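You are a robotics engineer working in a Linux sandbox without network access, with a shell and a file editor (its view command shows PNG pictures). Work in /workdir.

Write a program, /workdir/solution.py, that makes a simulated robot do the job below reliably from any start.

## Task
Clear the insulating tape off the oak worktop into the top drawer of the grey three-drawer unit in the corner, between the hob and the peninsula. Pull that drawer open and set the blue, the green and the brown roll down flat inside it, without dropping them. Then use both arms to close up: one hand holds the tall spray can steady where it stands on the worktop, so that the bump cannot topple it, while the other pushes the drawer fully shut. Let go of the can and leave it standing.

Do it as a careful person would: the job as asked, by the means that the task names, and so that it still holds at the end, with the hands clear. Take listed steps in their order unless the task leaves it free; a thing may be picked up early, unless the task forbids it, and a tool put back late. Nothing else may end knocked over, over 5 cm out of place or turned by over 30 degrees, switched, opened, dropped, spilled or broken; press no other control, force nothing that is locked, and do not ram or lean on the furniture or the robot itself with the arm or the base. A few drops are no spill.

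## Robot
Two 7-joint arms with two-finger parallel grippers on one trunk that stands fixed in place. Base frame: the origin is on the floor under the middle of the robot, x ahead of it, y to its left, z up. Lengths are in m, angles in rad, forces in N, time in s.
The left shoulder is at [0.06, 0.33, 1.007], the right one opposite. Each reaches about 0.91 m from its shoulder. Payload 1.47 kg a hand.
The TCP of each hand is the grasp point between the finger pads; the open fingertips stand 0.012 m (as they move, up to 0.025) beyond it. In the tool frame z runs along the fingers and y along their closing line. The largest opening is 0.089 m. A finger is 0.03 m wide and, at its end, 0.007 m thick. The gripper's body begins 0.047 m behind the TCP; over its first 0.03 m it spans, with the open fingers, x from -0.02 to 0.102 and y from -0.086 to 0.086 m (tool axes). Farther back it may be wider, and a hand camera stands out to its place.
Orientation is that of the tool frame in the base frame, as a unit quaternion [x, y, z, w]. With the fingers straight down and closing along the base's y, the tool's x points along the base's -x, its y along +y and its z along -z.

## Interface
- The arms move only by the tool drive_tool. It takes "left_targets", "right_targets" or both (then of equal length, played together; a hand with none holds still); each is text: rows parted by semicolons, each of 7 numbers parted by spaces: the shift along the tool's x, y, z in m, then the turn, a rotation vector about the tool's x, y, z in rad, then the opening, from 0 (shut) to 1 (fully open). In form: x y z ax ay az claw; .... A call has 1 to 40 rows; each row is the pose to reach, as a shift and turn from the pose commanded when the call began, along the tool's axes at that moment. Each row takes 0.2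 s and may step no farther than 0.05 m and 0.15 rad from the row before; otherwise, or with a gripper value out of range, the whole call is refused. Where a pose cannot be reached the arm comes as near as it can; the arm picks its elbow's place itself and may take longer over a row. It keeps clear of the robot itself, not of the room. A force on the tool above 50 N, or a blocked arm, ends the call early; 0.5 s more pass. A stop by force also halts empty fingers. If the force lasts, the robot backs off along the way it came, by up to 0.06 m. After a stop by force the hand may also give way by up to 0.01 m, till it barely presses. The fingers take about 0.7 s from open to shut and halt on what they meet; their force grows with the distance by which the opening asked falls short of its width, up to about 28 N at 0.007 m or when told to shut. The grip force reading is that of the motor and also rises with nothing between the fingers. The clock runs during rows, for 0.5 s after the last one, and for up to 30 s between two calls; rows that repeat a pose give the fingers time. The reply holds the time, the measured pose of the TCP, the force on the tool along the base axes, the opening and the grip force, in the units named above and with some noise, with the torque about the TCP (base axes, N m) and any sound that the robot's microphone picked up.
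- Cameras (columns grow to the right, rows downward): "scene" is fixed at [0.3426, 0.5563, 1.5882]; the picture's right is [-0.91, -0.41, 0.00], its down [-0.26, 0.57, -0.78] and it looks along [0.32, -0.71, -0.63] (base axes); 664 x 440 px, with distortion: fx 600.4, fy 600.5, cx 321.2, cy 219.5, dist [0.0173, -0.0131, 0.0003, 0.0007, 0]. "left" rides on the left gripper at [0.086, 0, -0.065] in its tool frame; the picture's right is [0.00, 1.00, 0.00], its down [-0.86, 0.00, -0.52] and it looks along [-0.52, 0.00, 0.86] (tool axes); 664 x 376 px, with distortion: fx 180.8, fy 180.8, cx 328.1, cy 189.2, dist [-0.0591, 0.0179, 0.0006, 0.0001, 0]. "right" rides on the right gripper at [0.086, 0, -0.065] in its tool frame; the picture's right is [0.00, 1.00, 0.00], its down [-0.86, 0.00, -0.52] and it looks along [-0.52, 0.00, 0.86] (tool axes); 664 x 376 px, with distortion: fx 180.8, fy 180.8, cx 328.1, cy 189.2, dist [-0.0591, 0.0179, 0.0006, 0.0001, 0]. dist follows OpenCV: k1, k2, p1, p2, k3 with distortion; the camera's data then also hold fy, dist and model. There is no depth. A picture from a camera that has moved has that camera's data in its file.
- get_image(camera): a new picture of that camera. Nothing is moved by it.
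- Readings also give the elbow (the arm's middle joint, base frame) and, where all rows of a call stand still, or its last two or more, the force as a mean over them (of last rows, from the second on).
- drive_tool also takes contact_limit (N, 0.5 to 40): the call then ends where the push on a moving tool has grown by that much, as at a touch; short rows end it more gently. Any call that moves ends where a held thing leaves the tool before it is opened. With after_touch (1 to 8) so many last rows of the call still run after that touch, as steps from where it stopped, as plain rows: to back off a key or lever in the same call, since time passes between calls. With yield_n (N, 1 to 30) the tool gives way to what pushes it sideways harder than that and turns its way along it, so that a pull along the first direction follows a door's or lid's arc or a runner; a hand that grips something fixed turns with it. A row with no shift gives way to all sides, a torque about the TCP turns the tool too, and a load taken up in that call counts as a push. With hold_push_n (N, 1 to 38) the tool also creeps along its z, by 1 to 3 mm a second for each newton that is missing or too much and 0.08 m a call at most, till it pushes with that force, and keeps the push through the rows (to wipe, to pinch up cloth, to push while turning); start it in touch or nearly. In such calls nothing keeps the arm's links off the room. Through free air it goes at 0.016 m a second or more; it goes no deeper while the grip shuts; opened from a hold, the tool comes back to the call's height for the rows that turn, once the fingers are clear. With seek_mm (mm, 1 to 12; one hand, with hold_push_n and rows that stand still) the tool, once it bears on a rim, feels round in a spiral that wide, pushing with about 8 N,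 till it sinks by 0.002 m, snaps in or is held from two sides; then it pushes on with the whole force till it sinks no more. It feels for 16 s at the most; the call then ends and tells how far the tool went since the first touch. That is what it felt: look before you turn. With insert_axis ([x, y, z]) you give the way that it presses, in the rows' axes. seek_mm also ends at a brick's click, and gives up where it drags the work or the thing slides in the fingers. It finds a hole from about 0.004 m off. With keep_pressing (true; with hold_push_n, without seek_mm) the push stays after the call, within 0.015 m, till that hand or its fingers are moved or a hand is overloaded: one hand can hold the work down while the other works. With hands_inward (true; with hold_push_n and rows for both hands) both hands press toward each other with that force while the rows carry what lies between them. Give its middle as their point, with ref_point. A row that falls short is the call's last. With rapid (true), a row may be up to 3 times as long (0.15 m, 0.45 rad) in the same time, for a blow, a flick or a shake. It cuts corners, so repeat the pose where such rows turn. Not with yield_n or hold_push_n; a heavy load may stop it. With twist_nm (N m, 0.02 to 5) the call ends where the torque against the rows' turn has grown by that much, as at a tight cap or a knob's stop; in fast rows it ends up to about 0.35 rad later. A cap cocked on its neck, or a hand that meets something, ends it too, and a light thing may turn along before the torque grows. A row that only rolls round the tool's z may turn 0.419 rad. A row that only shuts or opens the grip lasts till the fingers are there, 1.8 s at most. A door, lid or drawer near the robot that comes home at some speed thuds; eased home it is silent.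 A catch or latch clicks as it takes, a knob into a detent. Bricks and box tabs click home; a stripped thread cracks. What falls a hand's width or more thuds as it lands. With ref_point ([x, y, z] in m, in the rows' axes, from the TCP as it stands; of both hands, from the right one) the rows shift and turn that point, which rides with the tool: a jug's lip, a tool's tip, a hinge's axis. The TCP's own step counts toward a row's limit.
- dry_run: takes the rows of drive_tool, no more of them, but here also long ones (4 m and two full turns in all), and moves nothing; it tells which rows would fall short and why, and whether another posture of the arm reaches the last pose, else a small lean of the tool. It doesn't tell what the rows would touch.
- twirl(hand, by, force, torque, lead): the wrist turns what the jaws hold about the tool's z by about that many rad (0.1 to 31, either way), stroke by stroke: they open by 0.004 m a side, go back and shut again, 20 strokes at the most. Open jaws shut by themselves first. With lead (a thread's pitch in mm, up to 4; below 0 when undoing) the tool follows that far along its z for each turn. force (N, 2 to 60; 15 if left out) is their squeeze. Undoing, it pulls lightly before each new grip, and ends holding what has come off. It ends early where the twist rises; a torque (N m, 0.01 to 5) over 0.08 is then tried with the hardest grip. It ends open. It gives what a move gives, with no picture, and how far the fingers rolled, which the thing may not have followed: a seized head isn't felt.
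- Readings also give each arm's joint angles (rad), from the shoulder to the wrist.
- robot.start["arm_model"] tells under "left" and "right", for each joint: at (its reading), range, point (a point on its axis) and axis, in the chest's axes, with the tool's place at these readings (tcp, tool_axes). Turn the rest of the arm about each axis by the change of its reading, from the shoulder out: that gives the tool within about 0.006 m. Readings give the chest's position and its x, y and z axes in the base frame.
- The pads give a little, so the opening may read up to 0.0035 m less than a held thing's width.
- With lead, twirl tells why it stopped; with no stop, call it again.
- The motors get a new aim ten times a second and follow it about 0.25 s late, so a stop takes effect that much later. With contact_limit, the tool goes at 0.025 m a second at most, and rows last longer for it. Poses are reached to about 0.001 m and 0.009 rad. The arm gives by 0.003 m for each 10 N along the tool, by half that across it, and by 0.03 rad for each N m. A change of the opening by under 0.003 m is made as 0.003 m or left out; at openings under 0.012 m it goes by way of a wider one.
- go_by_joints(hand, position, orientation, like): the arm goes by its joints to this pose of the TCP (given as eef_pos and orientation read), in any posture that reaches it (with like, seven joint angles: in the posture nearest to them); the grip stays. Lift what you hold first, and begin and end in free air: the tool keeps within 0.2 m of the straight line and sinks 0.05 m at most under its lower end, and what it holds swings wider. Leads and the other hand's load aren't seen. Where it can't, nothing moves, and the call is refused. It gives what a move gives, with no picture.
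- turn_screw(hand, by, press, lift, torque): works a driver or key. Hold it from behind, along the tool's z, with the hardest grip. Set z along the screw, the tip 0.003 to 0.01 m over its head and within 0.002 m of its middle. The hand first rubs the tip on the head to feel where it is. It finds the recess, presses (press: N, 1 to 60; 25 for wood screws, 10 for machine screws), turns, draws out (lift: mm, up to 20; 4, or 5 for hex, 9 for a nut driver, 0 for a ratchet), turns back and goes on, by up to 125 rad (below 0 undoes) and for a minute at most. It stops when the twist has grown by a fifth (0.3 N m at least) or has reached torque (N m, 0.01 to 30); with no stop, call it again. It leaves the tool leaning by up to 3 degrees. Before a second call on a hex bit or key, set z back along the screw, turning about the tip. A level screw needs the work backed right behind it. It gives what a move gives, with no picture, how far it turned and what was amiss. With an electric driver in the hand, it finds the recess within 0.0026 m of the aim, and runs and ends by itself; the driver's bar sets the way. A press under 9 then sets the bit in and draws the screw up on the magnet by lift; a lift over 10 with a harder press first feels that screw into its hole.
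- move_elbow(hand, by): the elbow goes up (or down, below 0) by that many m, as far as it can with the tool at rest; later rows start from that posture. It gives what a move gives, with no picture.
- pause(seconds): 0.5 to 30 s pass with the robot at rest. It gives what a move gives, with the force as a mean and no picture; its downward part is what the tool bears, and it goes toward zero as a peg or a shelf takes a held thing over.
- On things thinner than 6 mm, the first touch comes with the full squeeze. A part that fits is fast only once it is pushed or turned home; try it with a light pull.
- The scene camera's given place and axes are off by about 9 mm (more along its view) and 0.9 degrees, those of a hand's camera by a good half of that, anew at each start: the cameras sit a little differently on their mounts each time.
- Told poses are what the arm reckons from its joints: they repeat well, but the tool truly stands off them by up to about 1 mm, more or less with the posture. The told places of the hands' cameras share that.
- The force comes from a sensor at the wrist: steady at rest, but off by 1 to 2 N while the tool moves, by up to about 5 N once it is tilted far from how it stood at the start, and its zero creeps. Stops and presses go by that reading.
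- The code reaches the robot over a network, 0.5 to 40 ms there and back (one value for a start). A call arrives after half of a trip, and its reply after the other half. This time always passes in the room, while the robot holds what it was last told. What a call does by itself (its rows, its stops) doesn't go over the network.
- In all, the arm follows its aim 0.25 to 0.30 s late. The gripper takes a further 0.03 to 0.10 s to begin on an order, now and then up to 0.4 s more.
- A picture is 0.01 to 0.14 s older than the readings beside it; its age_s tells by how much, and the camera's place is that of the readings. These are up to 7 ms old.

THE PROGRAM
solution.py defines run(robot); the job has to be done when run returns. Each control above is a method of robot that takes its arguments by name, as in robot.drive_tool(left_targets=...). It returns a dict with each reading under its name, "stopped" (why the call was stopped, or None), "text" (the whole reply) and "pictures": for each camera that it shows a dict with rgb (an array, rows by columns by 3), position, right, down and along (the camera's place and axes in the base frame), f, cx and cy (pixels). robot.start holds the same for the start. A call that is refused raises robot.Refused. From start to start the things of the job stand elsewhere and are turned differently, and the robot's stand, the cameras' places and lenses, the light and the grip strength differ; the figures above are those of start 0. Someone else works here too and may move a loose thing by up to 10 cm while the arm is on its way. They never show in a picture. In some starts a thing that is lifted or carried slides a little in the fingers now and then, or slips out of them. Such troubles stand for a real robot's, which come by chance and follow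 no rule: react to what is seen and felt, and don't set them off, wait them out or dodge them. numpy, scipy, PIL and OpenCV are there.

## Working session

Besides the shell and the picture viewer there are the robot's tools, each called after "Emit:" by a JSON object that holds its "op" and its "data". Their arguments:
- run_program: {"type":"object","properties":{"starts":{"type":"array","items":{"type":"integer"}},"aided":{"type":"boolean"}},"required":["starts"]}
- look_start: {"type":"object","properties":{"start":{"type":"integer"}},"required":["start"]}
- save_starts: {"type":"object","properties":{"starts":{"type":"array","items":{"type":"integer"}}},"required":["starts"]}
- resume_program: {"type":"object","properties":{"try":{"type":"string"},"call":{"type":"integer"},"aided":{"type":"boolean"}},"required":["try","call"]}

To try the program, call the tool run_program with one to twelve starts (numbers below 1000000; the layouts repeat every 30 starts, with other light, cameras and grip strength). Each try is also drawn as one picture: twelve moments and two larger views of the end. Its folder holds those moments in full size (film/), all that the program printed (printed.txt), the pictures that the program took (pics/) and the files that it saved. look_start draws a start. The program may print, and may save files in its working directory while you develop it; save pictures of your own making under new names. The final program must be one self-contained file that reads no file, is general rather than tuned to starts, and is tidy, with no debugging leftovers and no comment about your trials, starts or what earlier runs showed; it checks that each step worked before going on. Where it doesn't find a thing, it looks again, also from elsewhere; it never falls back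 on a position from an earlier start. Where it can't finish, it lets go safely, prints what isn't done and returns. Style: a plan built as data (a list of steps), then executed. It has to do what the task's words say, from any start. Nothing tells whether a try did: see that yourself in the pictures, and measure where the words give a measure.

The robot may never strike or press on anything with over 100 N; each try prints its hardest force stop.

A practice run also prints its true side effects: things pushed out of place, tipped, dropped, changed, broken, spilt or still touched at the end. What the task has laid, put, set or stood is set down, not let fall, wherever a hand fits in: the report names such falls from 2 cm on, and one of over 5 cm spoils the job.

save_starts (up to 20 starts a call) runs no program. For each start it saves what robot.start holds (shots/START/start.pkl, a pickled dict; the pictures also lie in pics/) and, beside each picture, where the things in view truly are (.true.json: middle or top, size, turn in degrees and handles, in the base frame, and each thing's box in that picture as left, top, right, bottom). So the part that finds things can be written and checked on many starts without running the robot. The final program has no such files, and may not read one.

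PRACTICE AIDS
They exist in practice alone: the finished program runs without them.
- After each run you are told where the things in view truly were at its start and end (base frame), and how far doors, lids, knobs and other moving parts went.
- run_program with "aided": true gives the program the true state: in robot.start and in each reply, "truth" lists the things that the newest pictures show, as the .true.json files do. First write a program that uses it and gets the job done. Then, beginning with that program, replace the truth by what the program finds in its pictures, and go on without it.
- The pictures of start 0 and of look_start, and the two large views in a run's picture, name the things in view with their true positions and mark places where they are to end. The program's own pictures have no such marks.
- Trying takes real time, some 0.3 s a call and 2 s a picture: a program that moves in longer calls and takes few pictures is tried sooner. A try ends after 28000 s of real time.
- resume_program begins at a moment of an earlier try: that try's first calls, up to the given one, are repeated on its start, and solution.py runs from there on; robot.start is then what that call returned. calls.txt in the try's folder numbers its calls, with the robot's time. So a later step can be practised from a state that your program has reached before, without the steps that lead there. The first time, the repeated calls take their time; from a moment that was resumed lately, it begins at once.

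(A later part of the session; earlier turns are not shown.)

```bash
cd /workdir && cat p3_vision.py
```

```text
# Things are found by their outlines. An outline maps a batch of guesses and the camera's place to a list
# of (colour feature, points, steps): the steps run counter-clockwise round what is high in that feature.
Fit = namedtuple("Fit", "where quality share")
RIM = level(np.arange(28) * 2 * np.pi / 28)
CAN_PARTS = (("dark", CAN_LID, CAN_HEIGHT), ("yellow", CAN_LID - 0.02, CAN_LID), ("cool", 0.0, CAN_LID - 0.02))
KNOB_HEAD = 0.010
CLUTTER_RADIUS, CLUTTER_HEIGHT = 0.028, 0.06  # of other small things on the worktop
STORED_HEIGHT = 0.024                         # of what lies in the drawer already


def colour_features(rgb):
    """Colour ratios, which shade and colour cast hardly change, scaled so that a clear edge is a step of 1 or more."""
    r, g, b = np.log(cv2.GaussianBlur(np.asarray(rgb, np.float32), (0, 0), 0.7) + 6).transpose(2, 0, 1)
    return {"blue": np.maximum(0, b - np.maximum(r, g) - 0.1) / 0.2,
            "green": np.maximum(0, g - np.maximum(r, b) - 0.1) / 0.2,
            "yellow": np.maximum(0, np.minimum(r, g) - b - 0.65) / 0.3,
            "brown": (r - g) / 0.12, "warm": (r - b) / 0.3, "cool": (b - r) / 0.3, "dark": -g / 0.4}


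def cylinder(feet, eye, radius, height, axes=np.eye(3), capped=True):
    """Points and steps round cylinders that rise along the third axis or, if not capped, round bands on them."""
    eye, radius = (eye - feet) @ axes, np.broadcast_to(radius, len(feet))[:, None]
    facing = (eye @ RIM.T > radius).astype(float)
    ring, arc = radius[..., None] * RIM, radius[..., None] * np.cross(UP, RIM) * 2 * np.pi / len(RIM)
    points = [ring, ring + height * UP]
    steps = [arc * facing[..., None], arc * ((capped & (eye[:, 2:] > height)) - facing)[..., None]]
    count, half = int(height / 0.008) + 1, np.arccos(radius / np.maximum(radius, length(eye[:, None, :2])))
    for side in (1, -1):
        flank = radius[..., None] * level(np.arctan2(eye[:, 1:2], eye[:, :1]) + side * half)
        points.append(flank + (np.arange(count)[:, None] + 0.5) / count * height * UP)
        steps.append(np.broadcast_to(side * height / count * UP * (half > 0)[..., None], points[-1].shape))
    return feet[:, None] + np.concatenate(points, 1) @ axes.T, np.concatenate(steps, 1) @ axes.T


def polyline(corners, count):
    """Points and steps along lines through corners, for a batch of them."""
    steps = np.repeat(np.diff(corners, axis=1) / count, count, 1)
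    return corners[:, :1] + np.cumsum(steps, 1) - steps / 2, steps


def standing(name, floor):
    """The outline of a loose thing on a floor, for guesses of its x and y."""
    def outline(xy, eye):
        feet = xy @ np.eye(2, 3) + floor * UP
        if name == "can":
            return [(feature, *cylinder(feet + low * UP, eye, CAN_RADIUS, high - low, capped=high == CAN_HEIGHT))
                    for feature, low, high in CAN_PARTS]
        if name in ROLLS:
            return [(name, *cylinder(feet, eye, ROLL_RADIUS, ROLL_HEIGHT))]
        return [(feature, *cylinder(feet, eye, CLUTTER_RADIUS, CLUTTER_HEIGHT)) for feature in ("dark", "cool")]
    return outline


def stored_outline(guesses, eye):
    """The outline of a round thing on the drawer's grey floor, for guesses of its x, y and radius."""
    feet = guesses[:, :2] @ np.eye(2, 3) + DRAWER_FLOOR * UP
    return [("warm", *cylinder(feet, eye, guesses[:, 2], STORED_HEIGHT))]


def edges_outline(*which):
    """Where the wood of the worktop (0) and the peninsula (1) ends, for guesses of the counter's x, y and heading."""
    corner = (WORKTOP_EDGE, PENINSULA_EDGE, 0.0)
    lines = np.array([[(WORKTOP_EDGE, 0.9, 0.0), corner], [corner, (-0.9, PENINSULA_EDGE, 0.0)]])

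    def outline(guesses, eye):
        origin, axes = guesses[:, :2] @ np.eye(2, 3), about_up(guesses[:, 2])
        face_shows = (np.einsum("na,nab->nb", eye - origin, axes) - corner) * (-1, 1, 0) > 0
        heights = np.where(face_shows, WORKTOP_UNDERSIDE, WORKTOP_TOP)
        return [("warm", *polyline((origin + heights[:, k, None] * UP)[:, None] + lines[k] @ np.swapaxes(axes, 1, 2), 36))
                for k in which]
    return outline


def knob_outline(heading, out):
    """The outline of the drawer's knob, for guesses of where it is when the drawer is shut."""
    axes = about_up(heading) @ np.array([(0, 0, -1), (1, 0, 0), (0, -1, 0)])

    def outline(guesses, eye):
        feet = guesses[:, :2] @ np.eye(2, 3) + KNOB_HEIGHT * UP + (out - KNOB_HEAD / 2) * axes[:, 2]
        return [("dark", *cylinder(feet, eye, KNOB_RADIUS, KNOB_HEAD, axes))]
    return outline


def fingers_outline(p, R, width):
    """The outlines of both fingers' ends, for guesses of a shift along the tool's axes."""
    inner, outer, tip = width / 2, width / 2 + 0.007, fingertip(width)
    corners = np.array([(0.015, outer, tip - 0.015), (0.015, outer, tip), (0.015, inner, tip),
                        (-0.015, inner, tip), (-0.015, inner, tip - 0.015)])
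    return lambda shifts, eye: [("dark", *polyline((corners[::side] * (1, side, 1) + shifts[:, None]) @ R.T + p, 8))
                                for side in (1, -1)]


def grid(*ticks):
    return np.stack(np.meshgrid(*ticks, indexing="ij"), -1).reshape(-1, len(ticks))


def peaks(views, outline, guess, basis, reach, step, count):
    """The most promising places for an outline, out of a grid along the rows of a basis within reach of a guess."""
    ticks = [np.arange(-round(far / step), round(far / step) + 1) * step for far in np.broadcast_to(reach, len(basis))]
    places, best = guess + grid(*ticks) @ basis, []
    scores = np.concatenate([sum(view.match(outline, some, step, None)[0] for view in views)
                             for some in np.array_split(places, len(places) // 2000 + 1)])
    for _ in range(count):
        best.append(places[np.argmax(scores)])
        scores[length(places[:, :2] - best[-1][:2]) < 0.04] = -np.inf
    return best


def fit(views, outline, guess, basis, reach, step, beside=()):
    """Shift an outline along the rows of a basis, within reach of a guess, till it lies on the pictures' edges.

    The fit's quality is the mean contrast along what can be seen of the outline, and its share how much that is.
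    """
    best, = peaks(views, outline, guess, basis, reach, step, 1)
    around = grid(*[(0, -1, 1, -2, 2)] * len(basis)) @ basis
    while True:
        step /= 2
        contrast, shown = sum(view.match(outline, best + step * around, step, beside) for view in views)
        top = np.argmax(contrast)
        best = best + step * around[top]
        if step < 0.0004:
            return Fit(best, contrast[top] / max(shown[top], 1e-9), shown[top])


class View:
    """One picture, with the camera's place and what stands in its sight."""

    def __init__(self, camera, picture, eyes):
        self.camera, self.picture, self.eyes = camera, picture, eyes
        self.features = colour_features(picture["rgb"])
        self.told = Rotation.from_matrix(np.array([picture[axis] for axis in ("right", "down", "along")]).T)
        balls = [eyes.body.arms[hand].balls(eyes.body.q(hand)[None], eyes.body.width(hand)) for hand in HANDS]
        self.centres, self.radii = np.concatenate([part[0][0] for part in balls]), np.concatenate([part[1] for part in balls])
        self.radii = self.radii * (length(self.centres - picture["position"]) > self.radii + 0.005)

    def place(self, error=None):
        """The camera's true place and axes, given its mounting error or else by the best estimate of that."""
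        error = self.eyes.estimate[self.camera] if error is None else error
        return self.picture["position"] + self.told.apply(error[:3]), (self.told * Rotation.from_rotvec(error[3:])).as_matrix()

    def pixels(self, points, error=None):
        picture, (eye, axes) = self.picture, self.place(error)
        local = (points - eye) @ axes
        x, y = np.moveaxis(local[..., :2] / np.maximum(local[..., 2:], 1e-6), -1, 0)
        k1, k2, p1, p2, k3 = picture["dist"]
        square = np.minimum(x * x + y * y, 1.3 * (picture["cx"] ** 2 + picture["cy"] ** 2) / picture["f"] ** 2)
        gain = 1 + square * (k1 + square * (k2 + square * k3))
        x, y = x.clip(-5, 5), y.clip(-5, 5)
        return np.stack([picture["cx"] + picture["f"] * (x * gain + 2 * p1 * x * y + p2 * (square + 2 * x * x)),
                         picture["cy"] + picture["fy"] * (y * gain + 2 * p2 * x * y + p1 * (square + 2 * y * y))], -1)

    def clear_sight(self, points, beside):
        """Which points are not hidden by the robot, the can or the furniture, leaving out the things named."""
        eye, room, centres, radii = self.place()[0], self.eyes.body.room, self.centres, self.radii
        clear, rays = np.ones(len(points), bool), points - eye
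        if room:
            rays_local = rays @ room.axes
            rays_local[np.abs(rays_local) < 1e-9] = 1e-9
            for boxes, out in ((FIXED_BOXES, 0.0), (DRAWER_BOXES, room.out)):
                corners = np.array([box[1:] for box in boxes if box[0] not in beside]) + [[0.006], [-0.006]] - (out, 0, 0)
                crossings = (corners - room.local(eye))[None] / rays_local[:, None, None]
                enters, leaves = crossings.min(2).max(-1), crossings.max(2).min(-1)
                clear &= ~((enters < leaves) & (enters > 0) & (enters < 1 - 0.004 / length(rays)[:, None])).any(1)
            if "can" in room.posts and "can" not in beside:
                stack = np.r_[room.posts["can"].xy, WORKTOP_TOP] + np.linspace(0.02, CAN_HEIGHT - 0.02, 8)[:, None] * UP
                centres, radii = np.r_[centres, stack], np.r_[radii, np.full(8, CAN_RADIUS + 0.005)]
        along = np.clip(rays @ (centres - eye).T / length(rays)[:, None] ** 2, 0, 1)
        return clear & (length(eye + along[..., None] * rays[:, None] - centres) >= radii).all(1)

    def probe(self, outline, guesses, blur, beside):
        """For each guess and each point of its outline: the contrast, whether it is in sight, and its length in view.

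        What hides the first guess is taken to hide them all; if beside is None, nothing does.
        """
        eye, probes = self.place()[0], []
        for feature, points, steps in outline(guesses, eye):
            distance, outward = length(eye - points), np.cross(steps, eye - points)
            extent = length(outward) / distance
            outward *= (np.maximum(blur, 2 * distance / self.picture["f"]) / np.maximum(length(outward), 1e-12))[..., None]
            inside, outside = (cv2.remap(self.features[feature], self.pixels(side).astype(np.float32), None,
                                         cv2.INTER_LINEAR, borderValue=np.nan) for side in (points - outward, points + outward))
            shown = np.isfinite(inside + outside) & (extent > 0)
            if beside is not None:
                shown &= self.clear_sight(points[0], beside)
            probes.append((np.tanh(np.where(shown, inside - outside, 0)), shown, extent, distance))
        return [np.concatenate(part, 1) for part in zip(*probes)]

    def match(self, outline, guesses, blur, beside):
        """For each guess: its outline's mean contrast and the share of it that is in sight. Coarse pictures count less."""
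        contrast, shown, extent, distance = self.probe(outline, guesses, blur, beside)
        weight = extent / extent.sum(1, keepdims=True) * np.minimum(1, 0.003 * self.picture["f"] / distance)
        return np.array([(weight * contrast).sum(1), (weight * shown).sum(1)])


class Estimate:
    """A Kalman filter over named groups of numbers: the cameras' mounting errors and the places of things."""

    def __init__(self):
        self.slots, self.mean, self.covariance = {}, np.zeros(0), np.zeros((0, 0))

    def __getitem__(self, name):
        return self.mean[self.slots[name]]

    def reset(self, name, mean, spread):
        if name not in self.slots:
            self.slots[name] = len(self.mean) + np.arange(len(mean))
            self.mean, self.covariance = np.r_[self.mean, mean], np.pad(self.covariance, (0, len(mean)))
        slots = self.slots[name]
        self.mean[slots] = mean
        self.covariance[slots] = self.covariance[:, slots] = 0
        self.loosen(name, spread)

    def loosen(self, name, spread):
        self.covariance[self.slots[name], self.slots[name]] += np.square(spread)

    def update(self, names, predict, measured, noise):
        """Take in a measurement that depends on the named groups. False if it is too unlikely to be right."""
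        slots = np.concatenate([self.slots[name] for name in names])
        expected = predict(self.mean[slots])
        slopes = np.array([(predict(self.mean[slots] + nudge) - expected) / 1e-5 for nudge in 1e-5 * np.eye(len(slots))])
        shared, surprise = self.covariance[:, slots] @ slopes, measured - expected
        trust = np.linalg.inv(slopes.T @ shared[slots] + noise ** 2 * np.eye(len(measured)))
        LOGF(f"      kf {names} n {len(surprise)} rms {surprise.std():.1f} noise {noise:.1f} chi2 {surprise @ trust @ surprise:.1f}")
        if surprise @ trust @ surprise > 20:
            return False
        self.mean = self.mean + shared @ trust @ surprise
        self.covariance = self.covariance - shared @ trust @ shared.T
        return True


class Eyes:
    """Finds things in the pictures and keeps the room's model up to date."""

    def __init__(self, robot, body):
        self.robot, self.body, self.estimate = robot, body, Estimate()
        self.sought, self.seen = ["can", *ROLLS], set()  # what is looked for, and what the last look found
        self.floors = [WORKTOP_TOP]
        self.sightings = {}
        for camera in CAMERAS:
            scale = 1.0 if camera == "scene" else 0.6
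            self.estimate.reset(camera, np.zeros(6), scale * np.array([0.005, 0.005, 0.008, 0.01, 0.01, 0.01]))

    def take_in(self, view, name, outline, where, beside=(), part=0):
        """Let an outline as fitted in a picture correct the estimates of that thing and of the camera's mounting."""
        sighting, last = np.r_[view.picture["position"], where], self.sightings.get((view.camera, name, part))
        if last is not None and np.abs(sighting - last).max() < 0.002:
            return True
        contrast, _, _, distance = view.probe(outline, where[None], 0.0, beside)
        clear = contrast[0] > 0.5

        def pixels(values, ahead=0.0):
            parts = outline(values[None, 6:], view.place(values[:6])[0])
            return view.pixels(np.concatenate([(points + ahead * steps)[0] for _, points, steps in parts])[clear], values[:6])
        fitted = np.r_[self.estimate[view.camera], where]
        across = (pixels(fitted, 0.01) - pixels(fitted))[:, ::-1] * (1, -1)
        across /= length(across)[:, None]
        noise = np.hypot(0.5, 0.0007 * view.picture["f"] / np.median(distance)) * np.sqrt(max(1, clear.sum() / 4))
        if not self.estimate.update([view.camera, name], lambda values: (pixels(values) * across).sum(1),
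                                    (pixels(fitted) * across).sum(1), noise):
            return False
        self.sightings[view.camera, name, part] = sighting
        self.follow_estimate()
        return True

    def follow_estimate(self):
        room = self.body.room
        if room:
            room.place(self.estimate["counter"][:2], self.estimate["counter"][2])
            for name in set(room.posts) & set(self.estimate.slots):
                room.posts[name] = room.posts[name]._replace(xy=self.estimate[name])

    def views(self, cameras=CAMERAS):
        """New pictures. The open fingers and the counter's edges in them tell how their cameras are mounted."""
        views = [View(camera, self.robot.get_image(camera=camera)["pictures"][camera], self) for camera in cameras]
        for view in views:
            if view.camera in HANDS and self.body.width(view.camera) > FULL_OPENING - 0.002:
                self.see_fingers(view)
            if self.body.room:
                self.see_edges(view)
        return views

    def see_fingers(self, view):
        name, outline = view.camera + " fingers", fingers_outline(*self.body.pose(view.camera), FULL_OPENING)
        if (view.camera, name, 0) not in self.sightings:
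            found = fit([view], outline, np.zeros(3), np.eye(3), (0.012, 0.012, 0.018), 0.003, None)
            LOGF(f"      fingers {view.camera} {(1000 * found.where).round(1)} q {found.quality:.2f}")
            if found.quality > 0.93:
                self.estimate.reset(name, np.zeros(3), 0.0004)
                self.take_in(view, name, outline, found.where, None)

    def see_edges(self, view):
        for k in (0, 1):
            basis = np.array([self.body.room.axes[:, k], (0.0, 0.0, 2.0)])
            found = fit([view], edges_outline(k), self.estimate["counter"], basis, (0.024, 0.012), 0.004)
            LOGF(f"      edge {view.camera} {k} q {found.quality:.2f} s {found.share:.2f}")
            if found.quality > 0.6 and found.share > 0.2:
                self.take_in(view, "counter", edges_outline(k), found.where, part=k)

    def find_counter(self):
        """Place the room by the inner corner where the peninsula meets the worktop. False if that is not in sight."""
        views = self.views()
        found = fit(views, edges_outline(0, 1), np.array([0.6, 0.0, 0.0]), np.diag([1.0, 1.0, 2.0]), (0.4, 0.7, 0.7), 0.05)
        LOGF(f"      counter {found}")
        if found.quality < 0.4 or found.share < 0.5:
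            return False
        self.estimate.reset("counter", found.where, 0.03)
        self.body.room = Room(found.where[:2], found.where[2])
        for view in views:
            self.see_edges(view)
        return True

    def expect(self, name, xy, floor, spread=0.004):
        self.estimate.reset(name, xy, spread)
        self.sightings = {key: sighting for key, sighting in self.sightings.items() if key[1] != name}
        radius, height, margin = ((ROLL_RADIUS, ROLL_HEIGHT, 0.003) if name in ROLLS else (CAN_RADIUS, CAN_HEIGHT, 0.012)
                                  if name == "can" else (CLUTTER_RADIUS + 0.012, CLUTTER_HEIGHT + 0.01, 0.012))
        self.body.room.posts[name] = Post(xy, radius, floor, floor + height, margin)

    def search(self, views, outline, floor, count=3):
        """The most promising places for an outline anywhere on the worktop or on the drawer's floor."""
        room = self.body.room
        inward, reach = (0.3, (0.28, 0.65)) if floor == WORKTOP_TOP else (0.18 - room.out / 2, (0.1 + room.out / 2, 0.2))
        return peaks(views, outline, room.point(inward, 0, 0)[:2], room.axes.T[:2, :2], reach, 0.008, count)

    def sight(self, name, views, xy, floor):
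        """Fit a thing near a place in each picture: how well they show it on the whole, and the good fits, best view first."""
        views = sorted(views, key=lambda view: length(view.picture["position"] - np.r_[xy, floor]) / view.picture["f"])
        fits = [(view, fit([view], standing(name, floor), xy, np.eye(2), 0.048, 0.006, (name,))) for view in views]
        LOGF(f"      sight {name} {self.body.room.local(np.r_[xy, floor]).round(3)} " + " ".join(f"{v.camera[0]} q{f.quality:.2f} s{f.share:.2f} {(1000 * (f.where - xy)).round(0)}" for v, f in fits))
        quality = sum(found.quality * found.share for _, found in fits) / (0.05 + sum(found.share for _, found in fits))
        enough = 0.4 if name == "can" else 0.6  # part of the can's outline is lost against whatever is dark or grey
        return quality - enough, [(view, found) for view, found in fits if found.quality > enough and found.share > 0.25], floor

    def locate(self, name, views):
        """Look for a thing where it was, and then everywhere. True if it was found."""
        post = self.body.room.posts.get(name)
        merit, fits, floor = self.sight(name, views, post.xy, post.bottom) if post else (-1.0, [], None)
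        if merit < 0 or not fits:
            elsewhere = [self.sight(name, views, xy, floor) for floor in (self.floors if name in ROLLS else self.floors[:1])
                         for xy in self.search(views, standing(name, floor), floor)]
            merit, fits, floor = max(elsewhere, key=lambda entry: entry[0] if entry[1] else -1.0)
            if merit < 0 or not fits:
                return False
            self.expect(name, fits[0][1].where, floor, 0.02)
        self.estimate.loosen(name, 0.0005)
        for number, (view, found) in enumerate(fits):
            if not self.take_in(view, name, standing(name, floor), found.where, (name,)) and number == 0:
                self.expect(name, found.where, floor, 0.02)
                self.take_in(view, name, standing(name, floor), found.where, (name,))
        return True

    def look(self, cameras=CAMERAS):
        views = self.views(cameras)
        self.seen = {name for name in self.sought if self.locate(name, views)}
        return views

    def map_worktop(self):
        """Note what else stands on the worktop, so as to keep clear of it."""
        views, posts, outline = self.views(), self.body.room.posts, standing("clutter", WORKTOP_TOP)
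        for xy in self.search(views, outline, WORKTOP_TOP, 8):
            contrast, shown = sum(view.match(outline, xy[None], 0.012, ()) for view in views)[:, 0]
            LOGF(f"      clutter {self.body.room.local(np.r_[xy, 0])[:2].round(3)} q {contrast / max(shown, 1e-9):.2f} s {shown:.2f}")
            if shown > 0.6 and contrast > 0.6 * shown and all(length(post.xy - xy) > 0.06 for post in posts.values()):
                posts["clutter", len(posts)] = Post(xy, CLUTTER_RADIUS + 0.012, WORKTOP_TOP, WORKTOP_TOP + CLUTTER_HEIGHT + 0.01, 0.012)

    def see_knob(self, hand):
        """Place the counter by its knob, seen from close by. False if the knob is not there."""
        view, = self.views((hand,))
        room = self.body.room
        outline = knob_outline(room.heading, room.out)
        found = fit([view], outline, self.estimate["counter"], room.axes.T[:2], (0.012, 0.036), 0.003, ("knob",))
        LOGF(f"      knob {(1000 * room.local(found.where * (1, 1, 0)))[:2].round(1)} q {found.quality:.2f} s {found.share:.2f}")
        if found.quality < 0.6 or found.share < 0.4:
            return False
        if not self.take_in(view, "counter", outline, found.where, ("knob",)):
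            self.estimate.loosen("counter", (0.01, 0.01, 0.0))
            self.take_in(view, "counter", outline, found.where, ("knob",))
        return True

    def feel_counter(self, deeper):
        """Take in that a touch found the counter so much farther in."""
        room = self.body.room
        self.estimate.loosen("counter", (abs(deeper) / 4, abs(deeper) / 4, 0.0))
        self.estimate.update(["counter"], lambda values: values[None, :2] @ room.inward[:2],
                             np.array([room.origin @ room.inward + deeper]), 0.0003)
        self.follow_estimate()

    def see_drawer(self):
        """Check by its knob how far the drawer stands out; what was felt holds unless the pictures differ clearly."""
        views, room = self.look(), self.body.room
        for out, reach in ((room.out, 0.012), (0.2, 0.22)):
            found = fit(views, knob_outline(room.heading, out), room.origin, room.inward[None], reach, 0.004, ("knob", "panel"))
            out -= room.local(found.where)[0]
            LOGF(f"      drawer {out:.4f} felt {room.out:.4f} q {found.quality:.2f} s {found.share:.2f}")
            if found.quality > 0.6 and found.share > 0.4:
                room.out = max(0.0, out) if abs(out - room.out) > 0.01 else room.out
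                return

    def map_drawer(self, hand):
        """Note what lies in the drawer already. False if too little of its floor is in the hand camera's sight."""
        view, = self.views((hand,))
        room, fits = self.body.room, []
        floor = room.point(*grid(np.linspace(0.1 - room.out, 0.0, 8), np.linspace(-0.19, 0.19, 12)).T, DRAWER_FLOOR + STORED_HEIGHT)
        pixels = view.pixels(floor)
        in_sight = view.clear_sight(floor, ()) & ((pixels > 0) & (pixels < view.features["warm"].shape[::-1])).all(1)
        LOGF(f"      floor in sight {in_sight.mean():.2f}")
        for radius in (0.035, 0.047, 0.059, 0.071):
            for xy in self.search([view], lambda xy, eye: stored_outline(np.c_[xy, np.full(len(xy), radius)], eye), DRAWER_FLOOR, 5):
                fits.append(fit([view], stored_outline, np.r_[xy, radius], np.eye(3), 0.006, 0.006))
        for found in sorted(fits, key=lambda found: -found.quality * found.share):
            xy, radius = found.where[:2], found.where[2]
            if (found.quality > 0.6 and found.share > 0.25 and radius > 0.025
                    and all(length(post.xy - xy) > post.radius + radius - 0.01
                            for post in room.posts.values() if post.bottom == DRAWER_FLOOR)):
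                LOGF(f"      stored {room.local(np.r_[xy, 0])[:2].round(4)} r {radius:.4f} q {found.quality:.2f} s {found.share:.2f}")
                room.posts["stored", len(room.posts)] = Post(xy, radius, DRAWER_FLOOR, DRAWER_FLOOR + STORED_HEIGHT + 0.003, 0.003)
        self.floors = [WORKTOP_TOP, DRAWER_FLOOR]
        return in_sight.mean() > 0.8

    def see_held(self, hand, name):
        """Whether a held roll has slid in the fingers; if so, the model of the hand's load follows it."""
        view, = self.views((hand,))
        (p, R), (middle, axes) = self.body.pose(hand), self.body.held[hand]
        feet = p + R @ middle - ROLL_HEIGHT / 2 * UP
        found = fit([view], lambda feet, eye: [(name, *cylinder(feet, eye, ROLL_RADIUS, ROLL_HEIGHT))],
                    feet, np.array([np.cross(R[:, 1], UP), UP]), 0.015, 0.003)
        slide = found.where - feet
        LOGF(f"      held {name} {1000 * slide @ np.cross(R[:, 1], UP):.1f} {1000 * slide[2]:.1f} q {found.quality:.2f} s {found.share:.2f}")
        if found.quality < 0.5 or (length(slide[:2]) < 0.003 and abs(slide[2]) < 0.006):
            return False
        self.body.held[hand] = (middle + slide @ R, axes)
        return True

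    def forget(self, name):
        self.body.room.posts.pop(name, None)
```

```bash
cd /workdir && sed -n 1,330p p4_job.py
```

```text
DRAWER_TRAVEL = 0.30
CARRY_HEIGHT = WORKTOP_TOP + 0.045  # of a carried roll's middle
LOOSE = 2 * ROLL_RADIUS + 0.009     # the opening that lets a roll go
CHEAP_MOVE = 6.0                    # a way to move a roll that costs less needs no rival


def grasp_pose(xy, floor, heading, tilt, roll):
    """The TCP poses that have the lowest corners of the pads beside a lying roll, just off the floor."""
    tip, R = fingertip(2 * ROLL_RADIUS - 0.002), attitude(heading, tilt, roll)
    ahead = tip * np.sin(tilt) - 0.015 * np.cos(tilt) + 0.015 * (1 - tilt / (np.pi / 4))
    above = floor + 0.0035 + tip * np.cos(tilt) + 0.015 * np.sin(tilt)
    return xy @ np.eye(2, 3) - ahead[:, None] * level(heading) + above[:, None] * UP, R


def shifted(legs, shift):
    return [leg._replace(p=leg.p + shift) for leg in legs]


class Job:
    """The steps of the job. Each raises Trouble unless it has seen or felt that it worked."""

    def __init__(self, robot):
        self.body = Body(robot)
        self.eyes = Eyes(robot, self.body)
        self.rng = self.body.rng
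        self.room = None
        self.parked = {}    # where each hand was last drawn back to
        self.laid = set()   # the rolls that were set down on the drawer's floor
        self.holder = None  # the hand on the can, and its way back

    def uniform(self, low, high, count):
        return self.rng.uniform(low, high, count)

    def enter(self, options, tries=4):
        """Go to where the best option that can be got to begins, and return that option."""
        for option in sorted(options, key=lambda option: option.cost)[:tries]:
            if self.body.travel(option.hand, option.q, option.legs[0].width):
                return option
        return None

    def still_clear(self, hand, legs):
        """Whether the legs can be followed from where the arm is, by what is known now."""
        return self.body.rehearse(hand, self.body.q(hand)[None], legs, spare=0.002)[0].min() >= 0

    # Looking

    def view_options(self, hand, places, target, cost):
        """Poses that have the hand's camera at one of the places and a point in sight, clear of the fingers."""
        count, sight = len(places), target - places
        slant = np.arccos(-sight[:, 2] / length(sight))
        spin = self.uniform(-1, 1, count) * np.where(slant < 0.6, np.pi, 0.5)
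        R = attitude(np.arctan2(sight[:, 1], sight[:, 0]), slant, spin)
        R = R @ Rotation.from_rotvec(self.uniform(0.15, 0.45, (count, 1)) * (0, 1, 0)).as_matrix()
        return self.body.options(hand, [Leg(places - R @ HAND_CAMERA, R, FULL_OPENING)], cost)

    def park(self, hand):
        """Draw a hand back, high beside its shoulder, with the worktop in its camera's sight."""
        arm, count = self.body.arms[hand], 600
        if hand in self.parked and length(self.body.pose(hand)[0] - self.parked[hand]) < 0.01:
            return
        heading = arm.side * self.uniform(0.0, 1.1, count)
        places = arm.shoulder + self.uniform(0.15, 0.32, (count, 1)) * level(heading)
        places += self.uniform(0.3, 0.45, (count, 1)) * UP
        target = self.room.point(0.1, 0.1, WORKTOP_TOP)
        if not self.enter(self.view_options(hand, places, target, np.abs(heading - arm.side * 0.7))):
            raise Trouble(f"the {hand} hand could not draw back")
        self.parked[hand] = self.body.pose(hand)[0]

    def look_down_on(self, target, spread=0.1):
        """Look at a point from above with the nearer hand. Returns that hand, or None if neither can."""
        for hand in self.body.nearest_hands(target):
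            self.park(OTHER[hand])
            places = target + self.rng.normal(0, (spread, spread, 0.03), (1500, 3)) + 0.38 * UP
            if self.enter(self.view_options(hand, places, target, 4 * length((places - target)[:, :2]))):
                self.eyes.look()
                return hand
        return None

    def seek(self, name):
        """Make sure that a thing is where it is believed to be, looking from elsewhere if need be."""
        room = self.room
        self.eyes.look()
        places = [room.point(0.18, left, WORKTOP_TOP) for left in (0.15, -0.1, 0.35)]
        if name in ROLLS and room.out:
            places.insert(0, room.point(-room.out / 2, -0.05, DRAWER_FLOOR))
        if name in room.posts:
            places.insert(0, np.r_[room.posts[name].xy, room.posts[name].bottom])
        for place in places:
            if name in self.eyes.seen:
                return
            self.look_down_on(place)
        if name not in self.eyes.seen:
            raise Trouble(f"the {TITLES[name]} was not found")

    def find_counter(self):
        body = self.body
        for turn in (0.0, 0.8, -1.6):
            for hand in HANDS if turn else ():
                p, R = body.aims[hand]
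                body.line(hand, p, about_up(turn) @ R)
            self.room = body.room = self.eyes.find_counter()
            if self.room:
                return
        raise Trouble("the drawer unit was not found")

    def survey(self):
        self.eyes.look()
        self.look_down_on(self.room.point(0.15, 0.14, WORKTOP_TOP))
        for name in ("can", *ROLLS):
            if name not in self.room.posts:
                self.seek(name)

    # Opening the drawer

    def travel_wanted(self):
        """How far the drawer may come out and still keep clear of the robot's stand."""
        outs = np.arange(0.1, DRAWER_TRAVEL + 0.001, 0.005)
        front = self.room.point(PANEL_FACE - outs[:, None], np.linspace(-1, 1, 21) * PANEL_HALF_WIDTH, 0)
        fouls = ((front[..., 0] < PLATE_FRONT + 0.01) & (np.abs(front[..., 1]) < PLATE_HALF_WIDTH + 0.01)).any(1)
        return outs[~fouls].max(initial=0.1)

    def knob_options(self, hand, start=None, count=1500):
        room, wanted = self.room, self.travel_wanted()
        R = attitude(room.heading, self.uniform(0.8, 1.35, count), np.pi * (self.rng.random(count) < 0.7))
        if start is not None:
            R = np.broadcast_to(self.body.aims[hand][1], R.shape)
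        out = np.minimum(wanted, np.maximum(room.out, self.uniform(0.125, wanted + 0.1, count)))
        grip = room.point(PANEL_FACE - 0.004 - tip_reach(2 * KNOB_RADIUS, R, room.inward), 0, KNOB_HEIGHT)
        here, pulled, touch = grip - room.out * room.inward, grip - out[:, None] * room.inward, ("knob", "panel")
        legs = [Leg(here - 0.07 * room.inward, R, FULL_OPENING), Leg(here, R, 0.065, touch),
                Leg(pulled, R, 2 * KNOB_RADIUS, touch, out),
                Leg(pulled - 0.035 * R[..., 2] + 0.02 * UP, R, 0.065, touch)]
        return self.body.options(hand, legs, 4 * (wanted - out) + 0.3 * (out < wanted), start)

    def pull_knob(self):
        body, room = self.body, self.room
        for hand in ("right", "right", "left", "right", "left"):
            self.park(OTHER[hand])
            if not self.enter(self.knob_options(hand)) or not self.eyes.see_knob(hand):
                continue
            options = self.knob_options(hand, body.q(hand))
            if not options:
                continue
            approach, grip, pull, leave = options[0].legs
            body.line(hand, grip.p - 0.025 * room.inward, grip.R)
            body.grip(hand, grip.width)
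            if room.out == 0:
                # Touching the shut drawer's front tells exactly where the counter is.
                if body.line(hand, grip.p + 0.025 * room.inward, contact_limit=4):
                    body.line(hand, approach.p)
                    continue
                p, R = body.pose(hand)
                deeper = room.local(p)[0] + tip_reach(grip.width, R, room.inward) - PANEL_FACE
                LOGF(f"panel deeper {deeper}")
                self.eyes.feel_counter(deeper)
                grip = grip._replace(p=grip.p + deeper * room.inward)
            body.line(hand, grip.p, speed=0.04)
            body.grip(hand, 0, rows=5, yield_n=3)
            if body.holds(hand, KNOB_RADIUS):
                begin = body.pose(hand)[0]
                body.line(hand, begin - (pull.out - room.out) * room.inward, speed=0.06, yield_n=8)
                if body.holds(hand, KNOB_RADIUS):
                    room.out += (begin - body.pose(hand)[0]) @ room.inward
            body.grip(hand, leave.width)
            body.line(hand, body.pose(hand)[0] + leave.p - pull.p)
            self.eyes.see_drawer()
            if room.out > 0.115:
                return
        raise Trouble("the drawer did not come open")

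    def hook_options(self, hand, count=2000):
        room, wanted = self.room, self.travel_wanted()
        R = attitude(room.heading + np.pi / 2 * self.rng.integers(0, 4, count), 0.0)
        left, behind = self.uniform(-0.17, 0.17, count), PANEL_BACK + tip_reach(0.0, R, -room.inward)
        height, play = DRAWER_RIM + 0.012 + fingertip(0.0), 0.012

        def at(out, slack, rise):
            return room.point(behind - out + slack, left, height + rise)
        legs = [Leg(at(room.out, play, 0.09), R, 0.0), Leg(at(room.out, play, 0), R, 0.0),
                Leg(at(wanted, 0, 0), R, 0.0, ("panel",), wanted), Leg(at(wanted, play, 0), R, 0.0, ("panel",)),
                Leg(at(wanted, play, 0.09), R, 0.0)]
        return self.body.options(hand, legs, 2 * np.abs(left))

    def draw_wide(self):
        """Where the arm cannot follow the knob far enough, draw the drawer on from behind its front."""
        body, room = self.body, self.room
        for hand in ("right", "left", "right", "left"):
            if room.out > self.travel_wanted() - 0.02:
                return
            self.park(OTHER[hand])
            option = self.enter(self.hook_options(hand))
            if not option:
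                continue
            above, behind, pull, free, rise = option.legs
            body.line(hand, above.p, above.R)
            if body.line(hand, behind.p, contact_limit=6):
                body.line(hand, pull.p, speed=0.06)
                room.out = max(room.out, pull.out - (body.pose(hand)[0] - pull.p) @ room.inward)
                body.line(hand, body.pose(hand)[0] + free.p - pull.p)
            body.line(hand, np.r_[body.pose(hand)[0][:2], rise.p[2]])
            self.eyes.see_drawer()
        if room.out < 0.2:
            raise Trouble("the drawer could not be drawn wide enough")

    def inspect_drawer(self):
        room = self.room
        for _ in range(3):
            hand = self.look_down_on(room.point((DRAWER_FRONT - room.out) / 2, -0.02, DRAWER_FLOOR), 0.05)
            if hand and self.eyes.map_drawer(hand):
                return
        raise Trouble("there was no view into the drawer")

    # Stowing the rolls

    def grasp_options(self, name, hand, count=10000):
        post = self.room.posts[name]
        away = post.xy - self.body.arms[hand].shoulder[:2]
        heading = np.arctan2(away[1], away[0]) + self.rng.normal(0, self.rng.choice([0.4, 2.0], count))
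        tilt = self.uniform(0, 1.15, count)
        width = self.rng.choice([FULL_OPENING, 0.081, 0.075], count)
        p, R = grasp_pose(post.xy, post.bottom, heading, tilt, 0.0)
        above = p - self.uniform(0.0, 0.07, (count, 1)) * R[..., 2] + self.uniform(0.045, 0.07, (count, 1)) * UP
        legs = [Leg(above, R, width), Leg(p, R, width, (name, "worktop", "floor"))]
        if post.bottom < WORKTOP_TOP:
            legs.insert(0, Leg(above + (WORKTOP_TOP - post.bottom) * UP, R, width))
        return self.body.options(hand, legs, 1.2 * tilt ** 3 + 25 * (FULL_OPENING - width))

    def floor_spots(self, count):
        """Random places for a roll's middle on the part of the drawer's floor that stands out."""
        room, side = self.room, DRAWER_HALF_WIDTH - ROLL_RADIUS
        inward = self.uniform(DRAWER_FRONT + ROLL_RADIUS - room.out, 0.03, count)
        return room.point(inward, self.uniform(-side, side, count), DRAWER_FLOOR + ROLL_HEIGHT / 2)

    def upright_places(self, name, count=8000):
        """Spots, tool axes and gaps with which an upright hand could set a roll on the drawer's floor."""
        spots, heading = self.floor_spots(count), self.uniform(-np.pi, np.pi, count)
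        p, R = grasp_pose(spots[:, :2], DRAWER_FLOOR, heading, np.zeros(count), 0.0)
        held, gaps = ((spots[0] - p[0]) @ R[0], R[0].T), np.full(count, AMPLE)
        for rise in (0.0, 0.04, 0.08, 0.12):
            free = gaps >= 0
            if free.any():
                balls = hand_balls(p[free] + rise * UP, R[free], LOOSE, held)
                gaps[free] = np.minimum(gaps[free], self.room.gap(*balls, ("floor", name)))
        order = np.argsort(-gaps)[:(gaps >= 0).sum()]
        cells = np.round(np.c_[spots[order, :2] / 0.012, heading[order] % np.pi / 0.8])
        keep = order[np.sort(np.unique(cells, axis=0, return_index=True)[1])][:350]
        return spots[keep], R[keep], gaps[keep]

    def room_left(self, name, spots, places):
        """With a roll on each of the spots, the gap that the rolls still to come can be given."""
        others, R, gaps = places
        to_come = len(set(ROLLS) - self.laid - {name})
        if not to_come or not len(others):
            return np.full(len(spots), AMPLE)

        def gap_beside(lying):
            offset = np.einsum("jca,jab->jcb", lying - others[:, None], R)[..., :2]
            fingers = length(np.maximum(0, np.abs(offset) - (0.015, LOOSE / 2 + 0.009)))
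            return np.minimum(gaps[:, None], np.minimum(fingers, length(offset) - ROLL_RADIUS) - ROLL_RADIUS - 0.005)
        second = gap_beside(spots).T.astype(np.float32)
        if to_come == 1:
            return second.max(1)
        third = gap_beside(others).astype(np.float32)
        return np.array([np.minimum(np.minimum(row, row[:, None]), third).max() for row in second])

    def nearer_spots(self, name, places, count):
        """Random places on the worktop, and how awkward it would be to stow a roll from each."""
        room = self.room
        spots = room.point(self.uniform(0.06, 0.25, count), self.uniform(-0.3, 0.33, count), WORKTOP_TOP + ROLL_HEIGHT / 2)
        goal = places[0].mean(0) if len(places[0]) else room.origin
        shoulder = self.body.arms[self.body.nearest_hands(goal)[0]].shoulder
        cost = 15 * np.maximum(0, length((spots - shoulder)[:, :2]) - 0.62)
        for other, post in room.posts.items():
            if other != name and post.bottom == WORKTOP_TOP:
                cost += 25 * np.maximum(0, (0.2 if other == "can" else 0.12) - length(spots[:, :2] - post.xy))
        return spots, cost

    def carry_options(self, name, hand, q, held, places, into_drawer, count=12000):
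        """Ways to carry a level roll from a posture to a free spot, in the drawer or nearer on the worktop."""
        body, room, (middle, _) = self.body, self.room, held
        (p,), (R,) = body.arms[hand].pose(q[None])
        here, turn = p + R @ middle, self.uniform(-2.8, 2.8, count)
        spot, cost = (self.floor_spots(count), 0.0) if into_drawer else self.nearer_spots(name, places, count)
        cost = cost + 0.1 * np.abs(turn)

        def leg(place, turn, width, *touch):
            axes = about_up(turn) @ R
            return Leg(place - axes @ middle, axes, width, (name, *touch), held=held)

        def landing(index):
            return [leg(spot[index] + 0.03 * UP, turn[index], LOOSE), leg(spot[index], turn[index], LOOSE, "floor", "worktop")]
        index = body.sift(hand, landing(slice(None))[::-1], cost)[:500]
        if not len(index):
            return []
        if into_drawer:
            left = self.room_left(name, spot[index], places)
            cost[index] += 1.5 * tightness(left) + 6 * (left < 0)

        count = 4000
        index = self.rng.choice(index, count)
        back = self.uniform(0, 0.03, (count, 1)) * self.rng.integers(0, 2, (count, 1)) * R[:, 2] * (1, 1, 0)
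        lifted = np.r_[here[:2], max(here[2], CARRY_HEIGHT)] - back
        over = np.c_[spot[index, :2] + self.rng.normal(0, 0.03 * into_drawer, (count, 2)), np.full(count, CARRY_HEIGHT)]
        share = self.uniform(0, 1, count)
        via = lifted + share[:, None] * (over - lifted) + self.rng.normal(0, 0.06, (count, 3)) * (1, 1, 0)
        via[:, 2] += 0.2 * self.uniform(0, 1, count) ** 4
        # Should the roll slip, there ought to be worktop or drawer under it.
        way = room.local(np.concatenate([np.linspace(lifted, via, 8), np.linspace(via, over, 8)]))
        safe = (way[..., 0] > 0.03) | ((np.abs(way[..., 1]) < 0.2) & (way[..., 0] > DRAWER_FRONT + 0.03 - room.out))
        cost = (cost[index] + length(via - lifted) + length(over - via) + 3 * (via[:, 2] - lifted[:, 2])
                + 2 * length((over - spot[index])[:, :2]) + 1.5 * ~safe.all(0))
        via_turn = turn[index] * np.clip(share + self.rng.normal(0, 0.3, count), 0, 1)
        legs = [leg(lifted, np.zeros(count), 2 * ROLL_RADIUS, "floor", "worktop"), leg(via, via_turn, 2 * ROLL_RADIUS),
                leg(over, turn[index], 2 * ROLL_RADIUS), *landing(index)]
        return body.options(hand, legs, cost, q, batch=150)

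    def held_pose(self, name, p, R):
        """Where a lying roll is in the frame of a tool that grips it at this pose."""
        post = self.room.posts[name]
        return (np.r_[post.xy, post.bottom + ROLL_HEIGHT / 2] - p) @ R * (1, 0, 1), R.T

    def plan_move(self, name, places, detour):
        """Grasps of a roll, each with its carry: into the drawer or else, at an extra cost, to a nearer spot."""
        moves, grasps = [], {}
        for into_drawer in (True, False):
            for hand in self.body.nearest_hands(self.room.posts[name].xy):
                if hand not in grasps:
                    self.park(OTHER[hand])
                    found = self.grasp_options(name, hand)
                    grasps[hand] = found[:2] + found[2::max(1, len(found) // 4)]
```

```bash
cd /workdir && sed -n 331,620p p4_job.py
```

```text
                for grasp in grasps[hand]:
                    held = self.held_pose(name, *grasp.legs[-1][:2])
                    for carry in self.carry_options(name, hand, grasp.q_end, held, places, into_drawer)[:1]:
                        cost = grasp.cost + carry.cost + (0.0 if into_drawer else detour)
                        LOGF(f"  plan {hand} {into_drawer} tilt {np.arccos(-grasp.legs[-1].R[2,2]):.2f} {grasp.cost:.2f} {carry.cost:.2f}")
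                        moves.append(grasp._replace(cost=cost, then=carry))
                    if len(moves) > 1 and min(move.cost for move in moves) < CHEAP_MOVE:
                        return moves
        return moves

    def pick(self, name, move):
        """Go down round a roll, watching it, and grip it. If that fails, the hand comes up again empty."""
        body, room, hand = self.body, self.room, move.hand
        planned = room.posts[name].xy
        self.eyes.look()
        shift = np.r_[room.posts[name].xy - planned, 0]
        legs = shifted(move.legs, shift)
        if name not in self.eyes.seen or length(shift) > 0.03 or not self.still_clear(hand, legs):
            LOGF(f"not as planned {name} {shift} {name in self.eyes.seen}")
            return False
        body.line(hand, legs[0].p, legs[0].R)
        if all(body.line(hand, leg.p, contact_limit=5) for leg in legs[1:]):
            self.eyes.look()
            rest = np.r_[room.posts[name].xy - planned, 0] - shift
            LOGF(f"rest {rest} {name in self.eyes.seen}")
            if name in self.eyes.seen and length(rest) < 0.012:
                if length(rest) > 0.003:
                    body.line(hand, legs[-1].p + rest, contact_limit=5)
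                body.grip(hand, 0)
                if body.holds(hand, ROLL_RADIUS):
                    body.held[hand] = self.held_pose(name, *body.pose(hand))
                    self.eyes.forget(name)
                    return True
                body.grip(hand, legs[-1].width)
        LOGF(f"missed {name}")
        for leg in legs[-2::-1]:
            body.line(hand, np.r_[body.pose(hand)[0][:2], leg.p[2]] if leg is legs[-2] else leg.p)
        return False

    def set_down(self, name, carry):
        """Carry the held roll and set it down by touch. If something is in the way, it comes back up with it."""
        body, hand = self.body, carry.hand
        lift, via, over, low, spot = carry.legs
        for leg in (lift, via, over):
            if not body.line(hand, leg.p, leg.R, speed=0.08) or not body.holds(hand, ROLL_RADIUS):
                return False
            if leg is not via and self.eyes.see_held(hand, name) > 0.004:
                return False
        if body.line(hand, low.p, contact_limit=6) and not body.line(hand, spot.p - 0.012 * UP, contact_limit=4):
            p, R = body.pose(hand)
            LOGF(f"touched {p - spot.p}")
            if body.holds(hand, ROLL_RADIUS) and p[2] - spot.p[2] < 0.012:
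                middle = p + R @ body.held[hand][0]
                body.grip(hand, LOOSE)
                body.held[hand] = None
                self.eyes.expect(name, middle[:2], DRAWER_FLOOR if middle[2] < WORKTOP_TOP else WORKTOP_TOP)
                body.line(hand, low.p, speed=0.05)
                body.line(hand, over.p, speed=0.08)
                return True
        LOGF("blocked")
        if body.pose(hand)[0][2] < low.p[2]:
            body.line(hand, low.p, speed=0.05)
        body.line(hand, over.p, speed=0.08)
        return False

    def carry(self, name, move, places):
        """Bring the held roll to where the move was to take it, or to the next best place."""
        body, hand, planned = self.body, move.hand, move.then
        into_drawer = planned.legs[-1].p[2] < WORKTOP_TOP
        for attempt in range(6):
            if not body.holds(hand, ROLL_RADIUS):
                LOGF("slipped")
                body.held[hand] = None
                return
            options = self.carry_options(name, hand, body.q(hand), body.held[hand], places, into_drawer and attempt < 4)
            if attempt == 0 and self.still_clear(hand, planned.legs):
                options = sorted(options + [planned._replace(cost=planned.cost + 0.3)], key=lambda option: option.cost)
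            options = options or self.carry_options(name, hand, body.q(hand), body.held[hand], places, False)
            if options and self.set_down(name, options[0]):
                if self.room.posts[name].bottom == DRAWER_FLOOR:
                    self.laid.add(name)
                return
        self.lay_down(hand)

    def lay_down(self, hand):
        """Lower what a hand holds till it rests on something, and let go of it there."""
        body = self.body
        p = body.pose(hand)[0]
        body.line(hand, np.r_[p[:2], DRAWER_FLOOR], contact_limit=4)
        body.grip(hand, LOOSE)
        body.held[hand] = None
        body.line(hand, np.r_[p[:2], max(p[2], CARRY_HEIGHT + 0.03)], speed=0.08)

    def lies_in_drawer(self, name):
        """Whether a roll was last seen on the drawer's floor, beside the other things there and not on them."""
        post = self.room.posts.get(name)
        return post is not None and post.bottom == DRAWER_FLOOR and all(
            length(other.xy - post.xy) > other.radius + ROLL_RADIUS - 0.008
            for other in self.room.posts.values() if other is not post and other.bottom == DRAWER_FLOOR)

    def stow(self, name, last_chance):
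        """Set a roll down in the drawer. One that cannot be got at now is left for a last chance."""
        detour, fruitless = 2.5, 0
        for _ in range(12):
            self.seek(name)
            if not self.lies_in_drawer(name):
                self.laid.discard(name)
            if name in self.laid:
                return
            places = self.upright_places(name)
            move = self.enter(self.plan_move(name, places, detour))
            if not move:
                fruitless += 1
                if fruitless == 2:
                    break
                post = self.room.posts[name]
                self.look_down_on(np.r_[post.xy, post.bottom])
            elif self.pick(name, move):
                self.carry(name, move, places)
                detour += 2.5 * (move.then.legs[-1].p[2] > WORKTOP_TOP)
        if self.lies_in_drawer(name):
            self.laid.add(name)
        elif last_chance:
            raise Trouble(f"the {TITLES[name]} could not be put in the drawer")

    def check_rolls(self):
        for hand in HANDS:
            self.park(hand)
        self.eyes.look()
        for name in ROLLS:
            if name not in self.laid or not self.lies_in_drawer(name):
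                self.stow(name, last_chance=True)

    # Closing up

    def can_options(self, hand, count=6000):
        xy = self.room.posts["can"].xy
        heading, tilt = self.uniform(-np.pi, np.pi, count), self.uniform(0.7, 1.6, count)
        R = attitude(heading, tilt, np.pi * self.rng.integers(0, 2, count))
        height, run_up = self.uniform(0.075, CAN_LID - 0.018, count), self.uniform(0.09, 0.16, count)
        p = np.r_[xy, WORKTOP_TOP] + height[:, None] * UP - self.uniform(0, 0.008, (count, 1)) * level(heading)
        before = p - run_up[:, None] * level(heading) + self.uniform(0, 0.05, (count, 1)) * UP
        legs = [Leg(before, R, FULL_OPENING), Leg(p, R, FULL_OPENING, ("can",))]
        return self.body.options(hand, legs, 0.5 * np.abs(tilt - 1.4) + 4 * (0.16 - run_up))

    def close_in_on_can(self, option):
        """Come up to the can in short steps, looking at it after each. False if it is no longer there to take."""
        body, room, hand = self.body, self.room, option.hand
        planned, (front, grasp) = room.posts["can"].xy, option.legs
        shares, aim = np.linspace(0, 1, int(length(grasp.p - front.p) / 0.025) + 2), front.p
        for share in (*shares, 1.0):
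            self.eyes.look((hand,) if share else CAMERAS)
            shift = np.r_[room.posts["can"].xy - planned, 0]
            LOGF(f"can shift {shift} {'can' in self.eyes.seen}")
            lost = "can" not in self.eyes.seen and length(grasp.p - aim) > 0.05
            if lost or length(shift) > 0.025 or not (share or self.still_clear(hand, shifted(option.legs, shift))):
                return False
            aim = front.p + share * (grasp.p - front.p)
            if not body.line(hand, aim + shift, grasp.R, speed=0.04):
                return False
        return True

    def hold_can(self):
        body, room = self.body, self.room
        for attempt in range(7):
            self.seek("can")
            hand = ("left", "left", "left", "right")[attempt % 4]
            self.park(OTHER[hand])
            option = self.enter(self.can_options(hand))
            if not option:
                continue
            front, grasp = option.legs
            if self.close_in_on_can(option):
                body.grip(hand, 0)
                if body.holds(hand, CAN_RADIUS):
                    self.holder = (hand, front.p - grasp.p)
                    return
                body.grip(hand, FULL_OPENING)
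            back = Leg(front.p, front.R, FULL_OPENING, ("can",))
            if self.still_clear(hand, [back]):
                body.line(hand, back.p, speed=0.05)
        raise Trouble("the can could not be taken hold of")

    def push_options(self, hand, count=6000):
        room = self.room
        heading, roll = room.heading + self.rng.normal(0, 0.25, count), np.pi / 2 * self.rng.integers(0, 4, count)
        tilt_end = self.uniform(0.8, 1.4, count)
        tilt = np.where(self.rng.random(count) < 0.4, tilt_end, self.uniform(0.2, tilt_end, count))
        left, height = self.uniform(-0.2, 0.2, count), self.uniform(0.76, 0.845, count)

        def at(out, tilt, slack=0.0):
            R = attitude(heading, tilt, roll)
            tip = room.point(PANEL_FACE - out - slack, left, height)
            return tip - tip_reach(0.0, R, room.inward)[:, None] * room.inward - fingertip(0.0) * R[..., 2:, 2] * UP, R
        touch, ease = ("panel",), min(0.03, room.out)
        legs = [Leg(*at(room.out, tilt, 0.025), 0.0), Leg(*at(room.out, tilt), 0.0, touch),
                Leg(*at(ease, tilt_end), 0.0, touch, ease), Leg(*at(0.0, tilt_end), 0.0, touch, 0.0),
                Leg(*at(0.0, tilt_end, 0.06), 0.0, touch)]
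        return self.body.options(hand, legs, 2 * np.abs(left) + 0.5 * (tilt_end - tilt) + np.abs(heading - room.heading))

    def push_shut(self):
        body, room = self.body, self.room
        for name in [name for name, post in room.posts.items() if post.bottom == DRAWER_FLOOR]:
            self.eyes.forget(name)
        for _ in range(4):
            hand = OTHER[self.holder[0]]
            option = self.enter(self.push_options(hand))
            if not option or not body.holds(self.holder[0], CAN_RADIUS):
                self.release_can()
                self.hold_can()
                continue
            front, touch, near, home, away = option.legs
            body.line(hand, touch.p, touch.R, speed=0.04)
            body.line(hand, near.p, near.R, speed=0.06)
            for force in (12, 25, 38):
                stopped = not body.line(hand, home.p + 0.012 * room.inward, contact_limit=force)
                room.out = max(0.0, (home.p - body.pose(hand)[0]) @ room.inward)
                LOGF(f"pushed {force} {stopped} {(home.p - body.pose(hand)[0]) @ room.inward}")
                if stopped and room.out < 0.002:
                    break
            body.line(hand, body.pose(hand)[0] + away.p - home.p)
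            self.eyes.see_drawer()
            if room.out < 0.003:
                return
        raise Trouble("the drawer is not fully shut")

    def release_can(self):
        body, (hand, back) = self.body, self.holder
        body.grip(hand, FULL_OPENING)
        if body.width(hand) < 2 * CAN_RADIUS + 0.01:
            body.grip(hand, FULL_OPENING, rows=5)
        self.holder = None
        body.line(hand, body.aims[hand][0] + back, speed=0.05)

    def withdraw(self):
        for hand in HANDS:
            self.park(hand)
        self.seek("can")

    def let_go(self):
        """After trouble: set down or release whatever is held, and draw back if that can be done."""
        try:
            if self.holder:
                self.release_can()
            for hand in HANDS:
                if self.body.held[hand] is not None:
                    self.lay_down(hand)
                elif self.body.openings[hand] == 0 and self.body.width(hand) > 0.005:
                    self.body.grip(hand, min(FULL_OPENING, self.body.width(hand) + 0.02))
            for hand in HANDS if self.room else ():
                self.park(hand)
        except (Trouble, self.body.robot.Refused) as trouble:
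            print(f"Could not draw back: {trouble}.")


PLAN = [
    ("find the drawer unit", Job.find_counter, ()),
    ("find the rolls and the can", Job.survey, ()),
    ("pull the drawer open by its knob", Job.pull_knob, ()),
    ("draw the drawer wide", Job.draw_wide, ()),
    ("look for room in the drawer", Job.inspect_drawer, ()),
    *((f"set the {name} roll in the drawer", Job.stow, (name, False)) for name in ROLLS),
    ("get every roll to lie in the drawer", Job.check_rolls, ()),
    ("hold the spray can", Job.hold_can, ()),
    ("push the drawer shut", Job.push_shut, ()),
    ("let go of the can", Job.release_can, ()),
    ("draw both hands back and see the can standing", Job.withdraw, ()),
]


def run(robot):
    job = Job(robot)
    for number, (what, step, arguments) in enumerate(PLAN):
        try:
            LOGF("== " + what)
            step(job, *arguments)
        except (Trouble, robot.Refused) as trouble:
            job.let_go()
            print(f"Stopped: {trouble}. Not done: " + "; ".join(entry[0] for entry in PLAN[number:]) + ".")
            return
    print("Done.")
```

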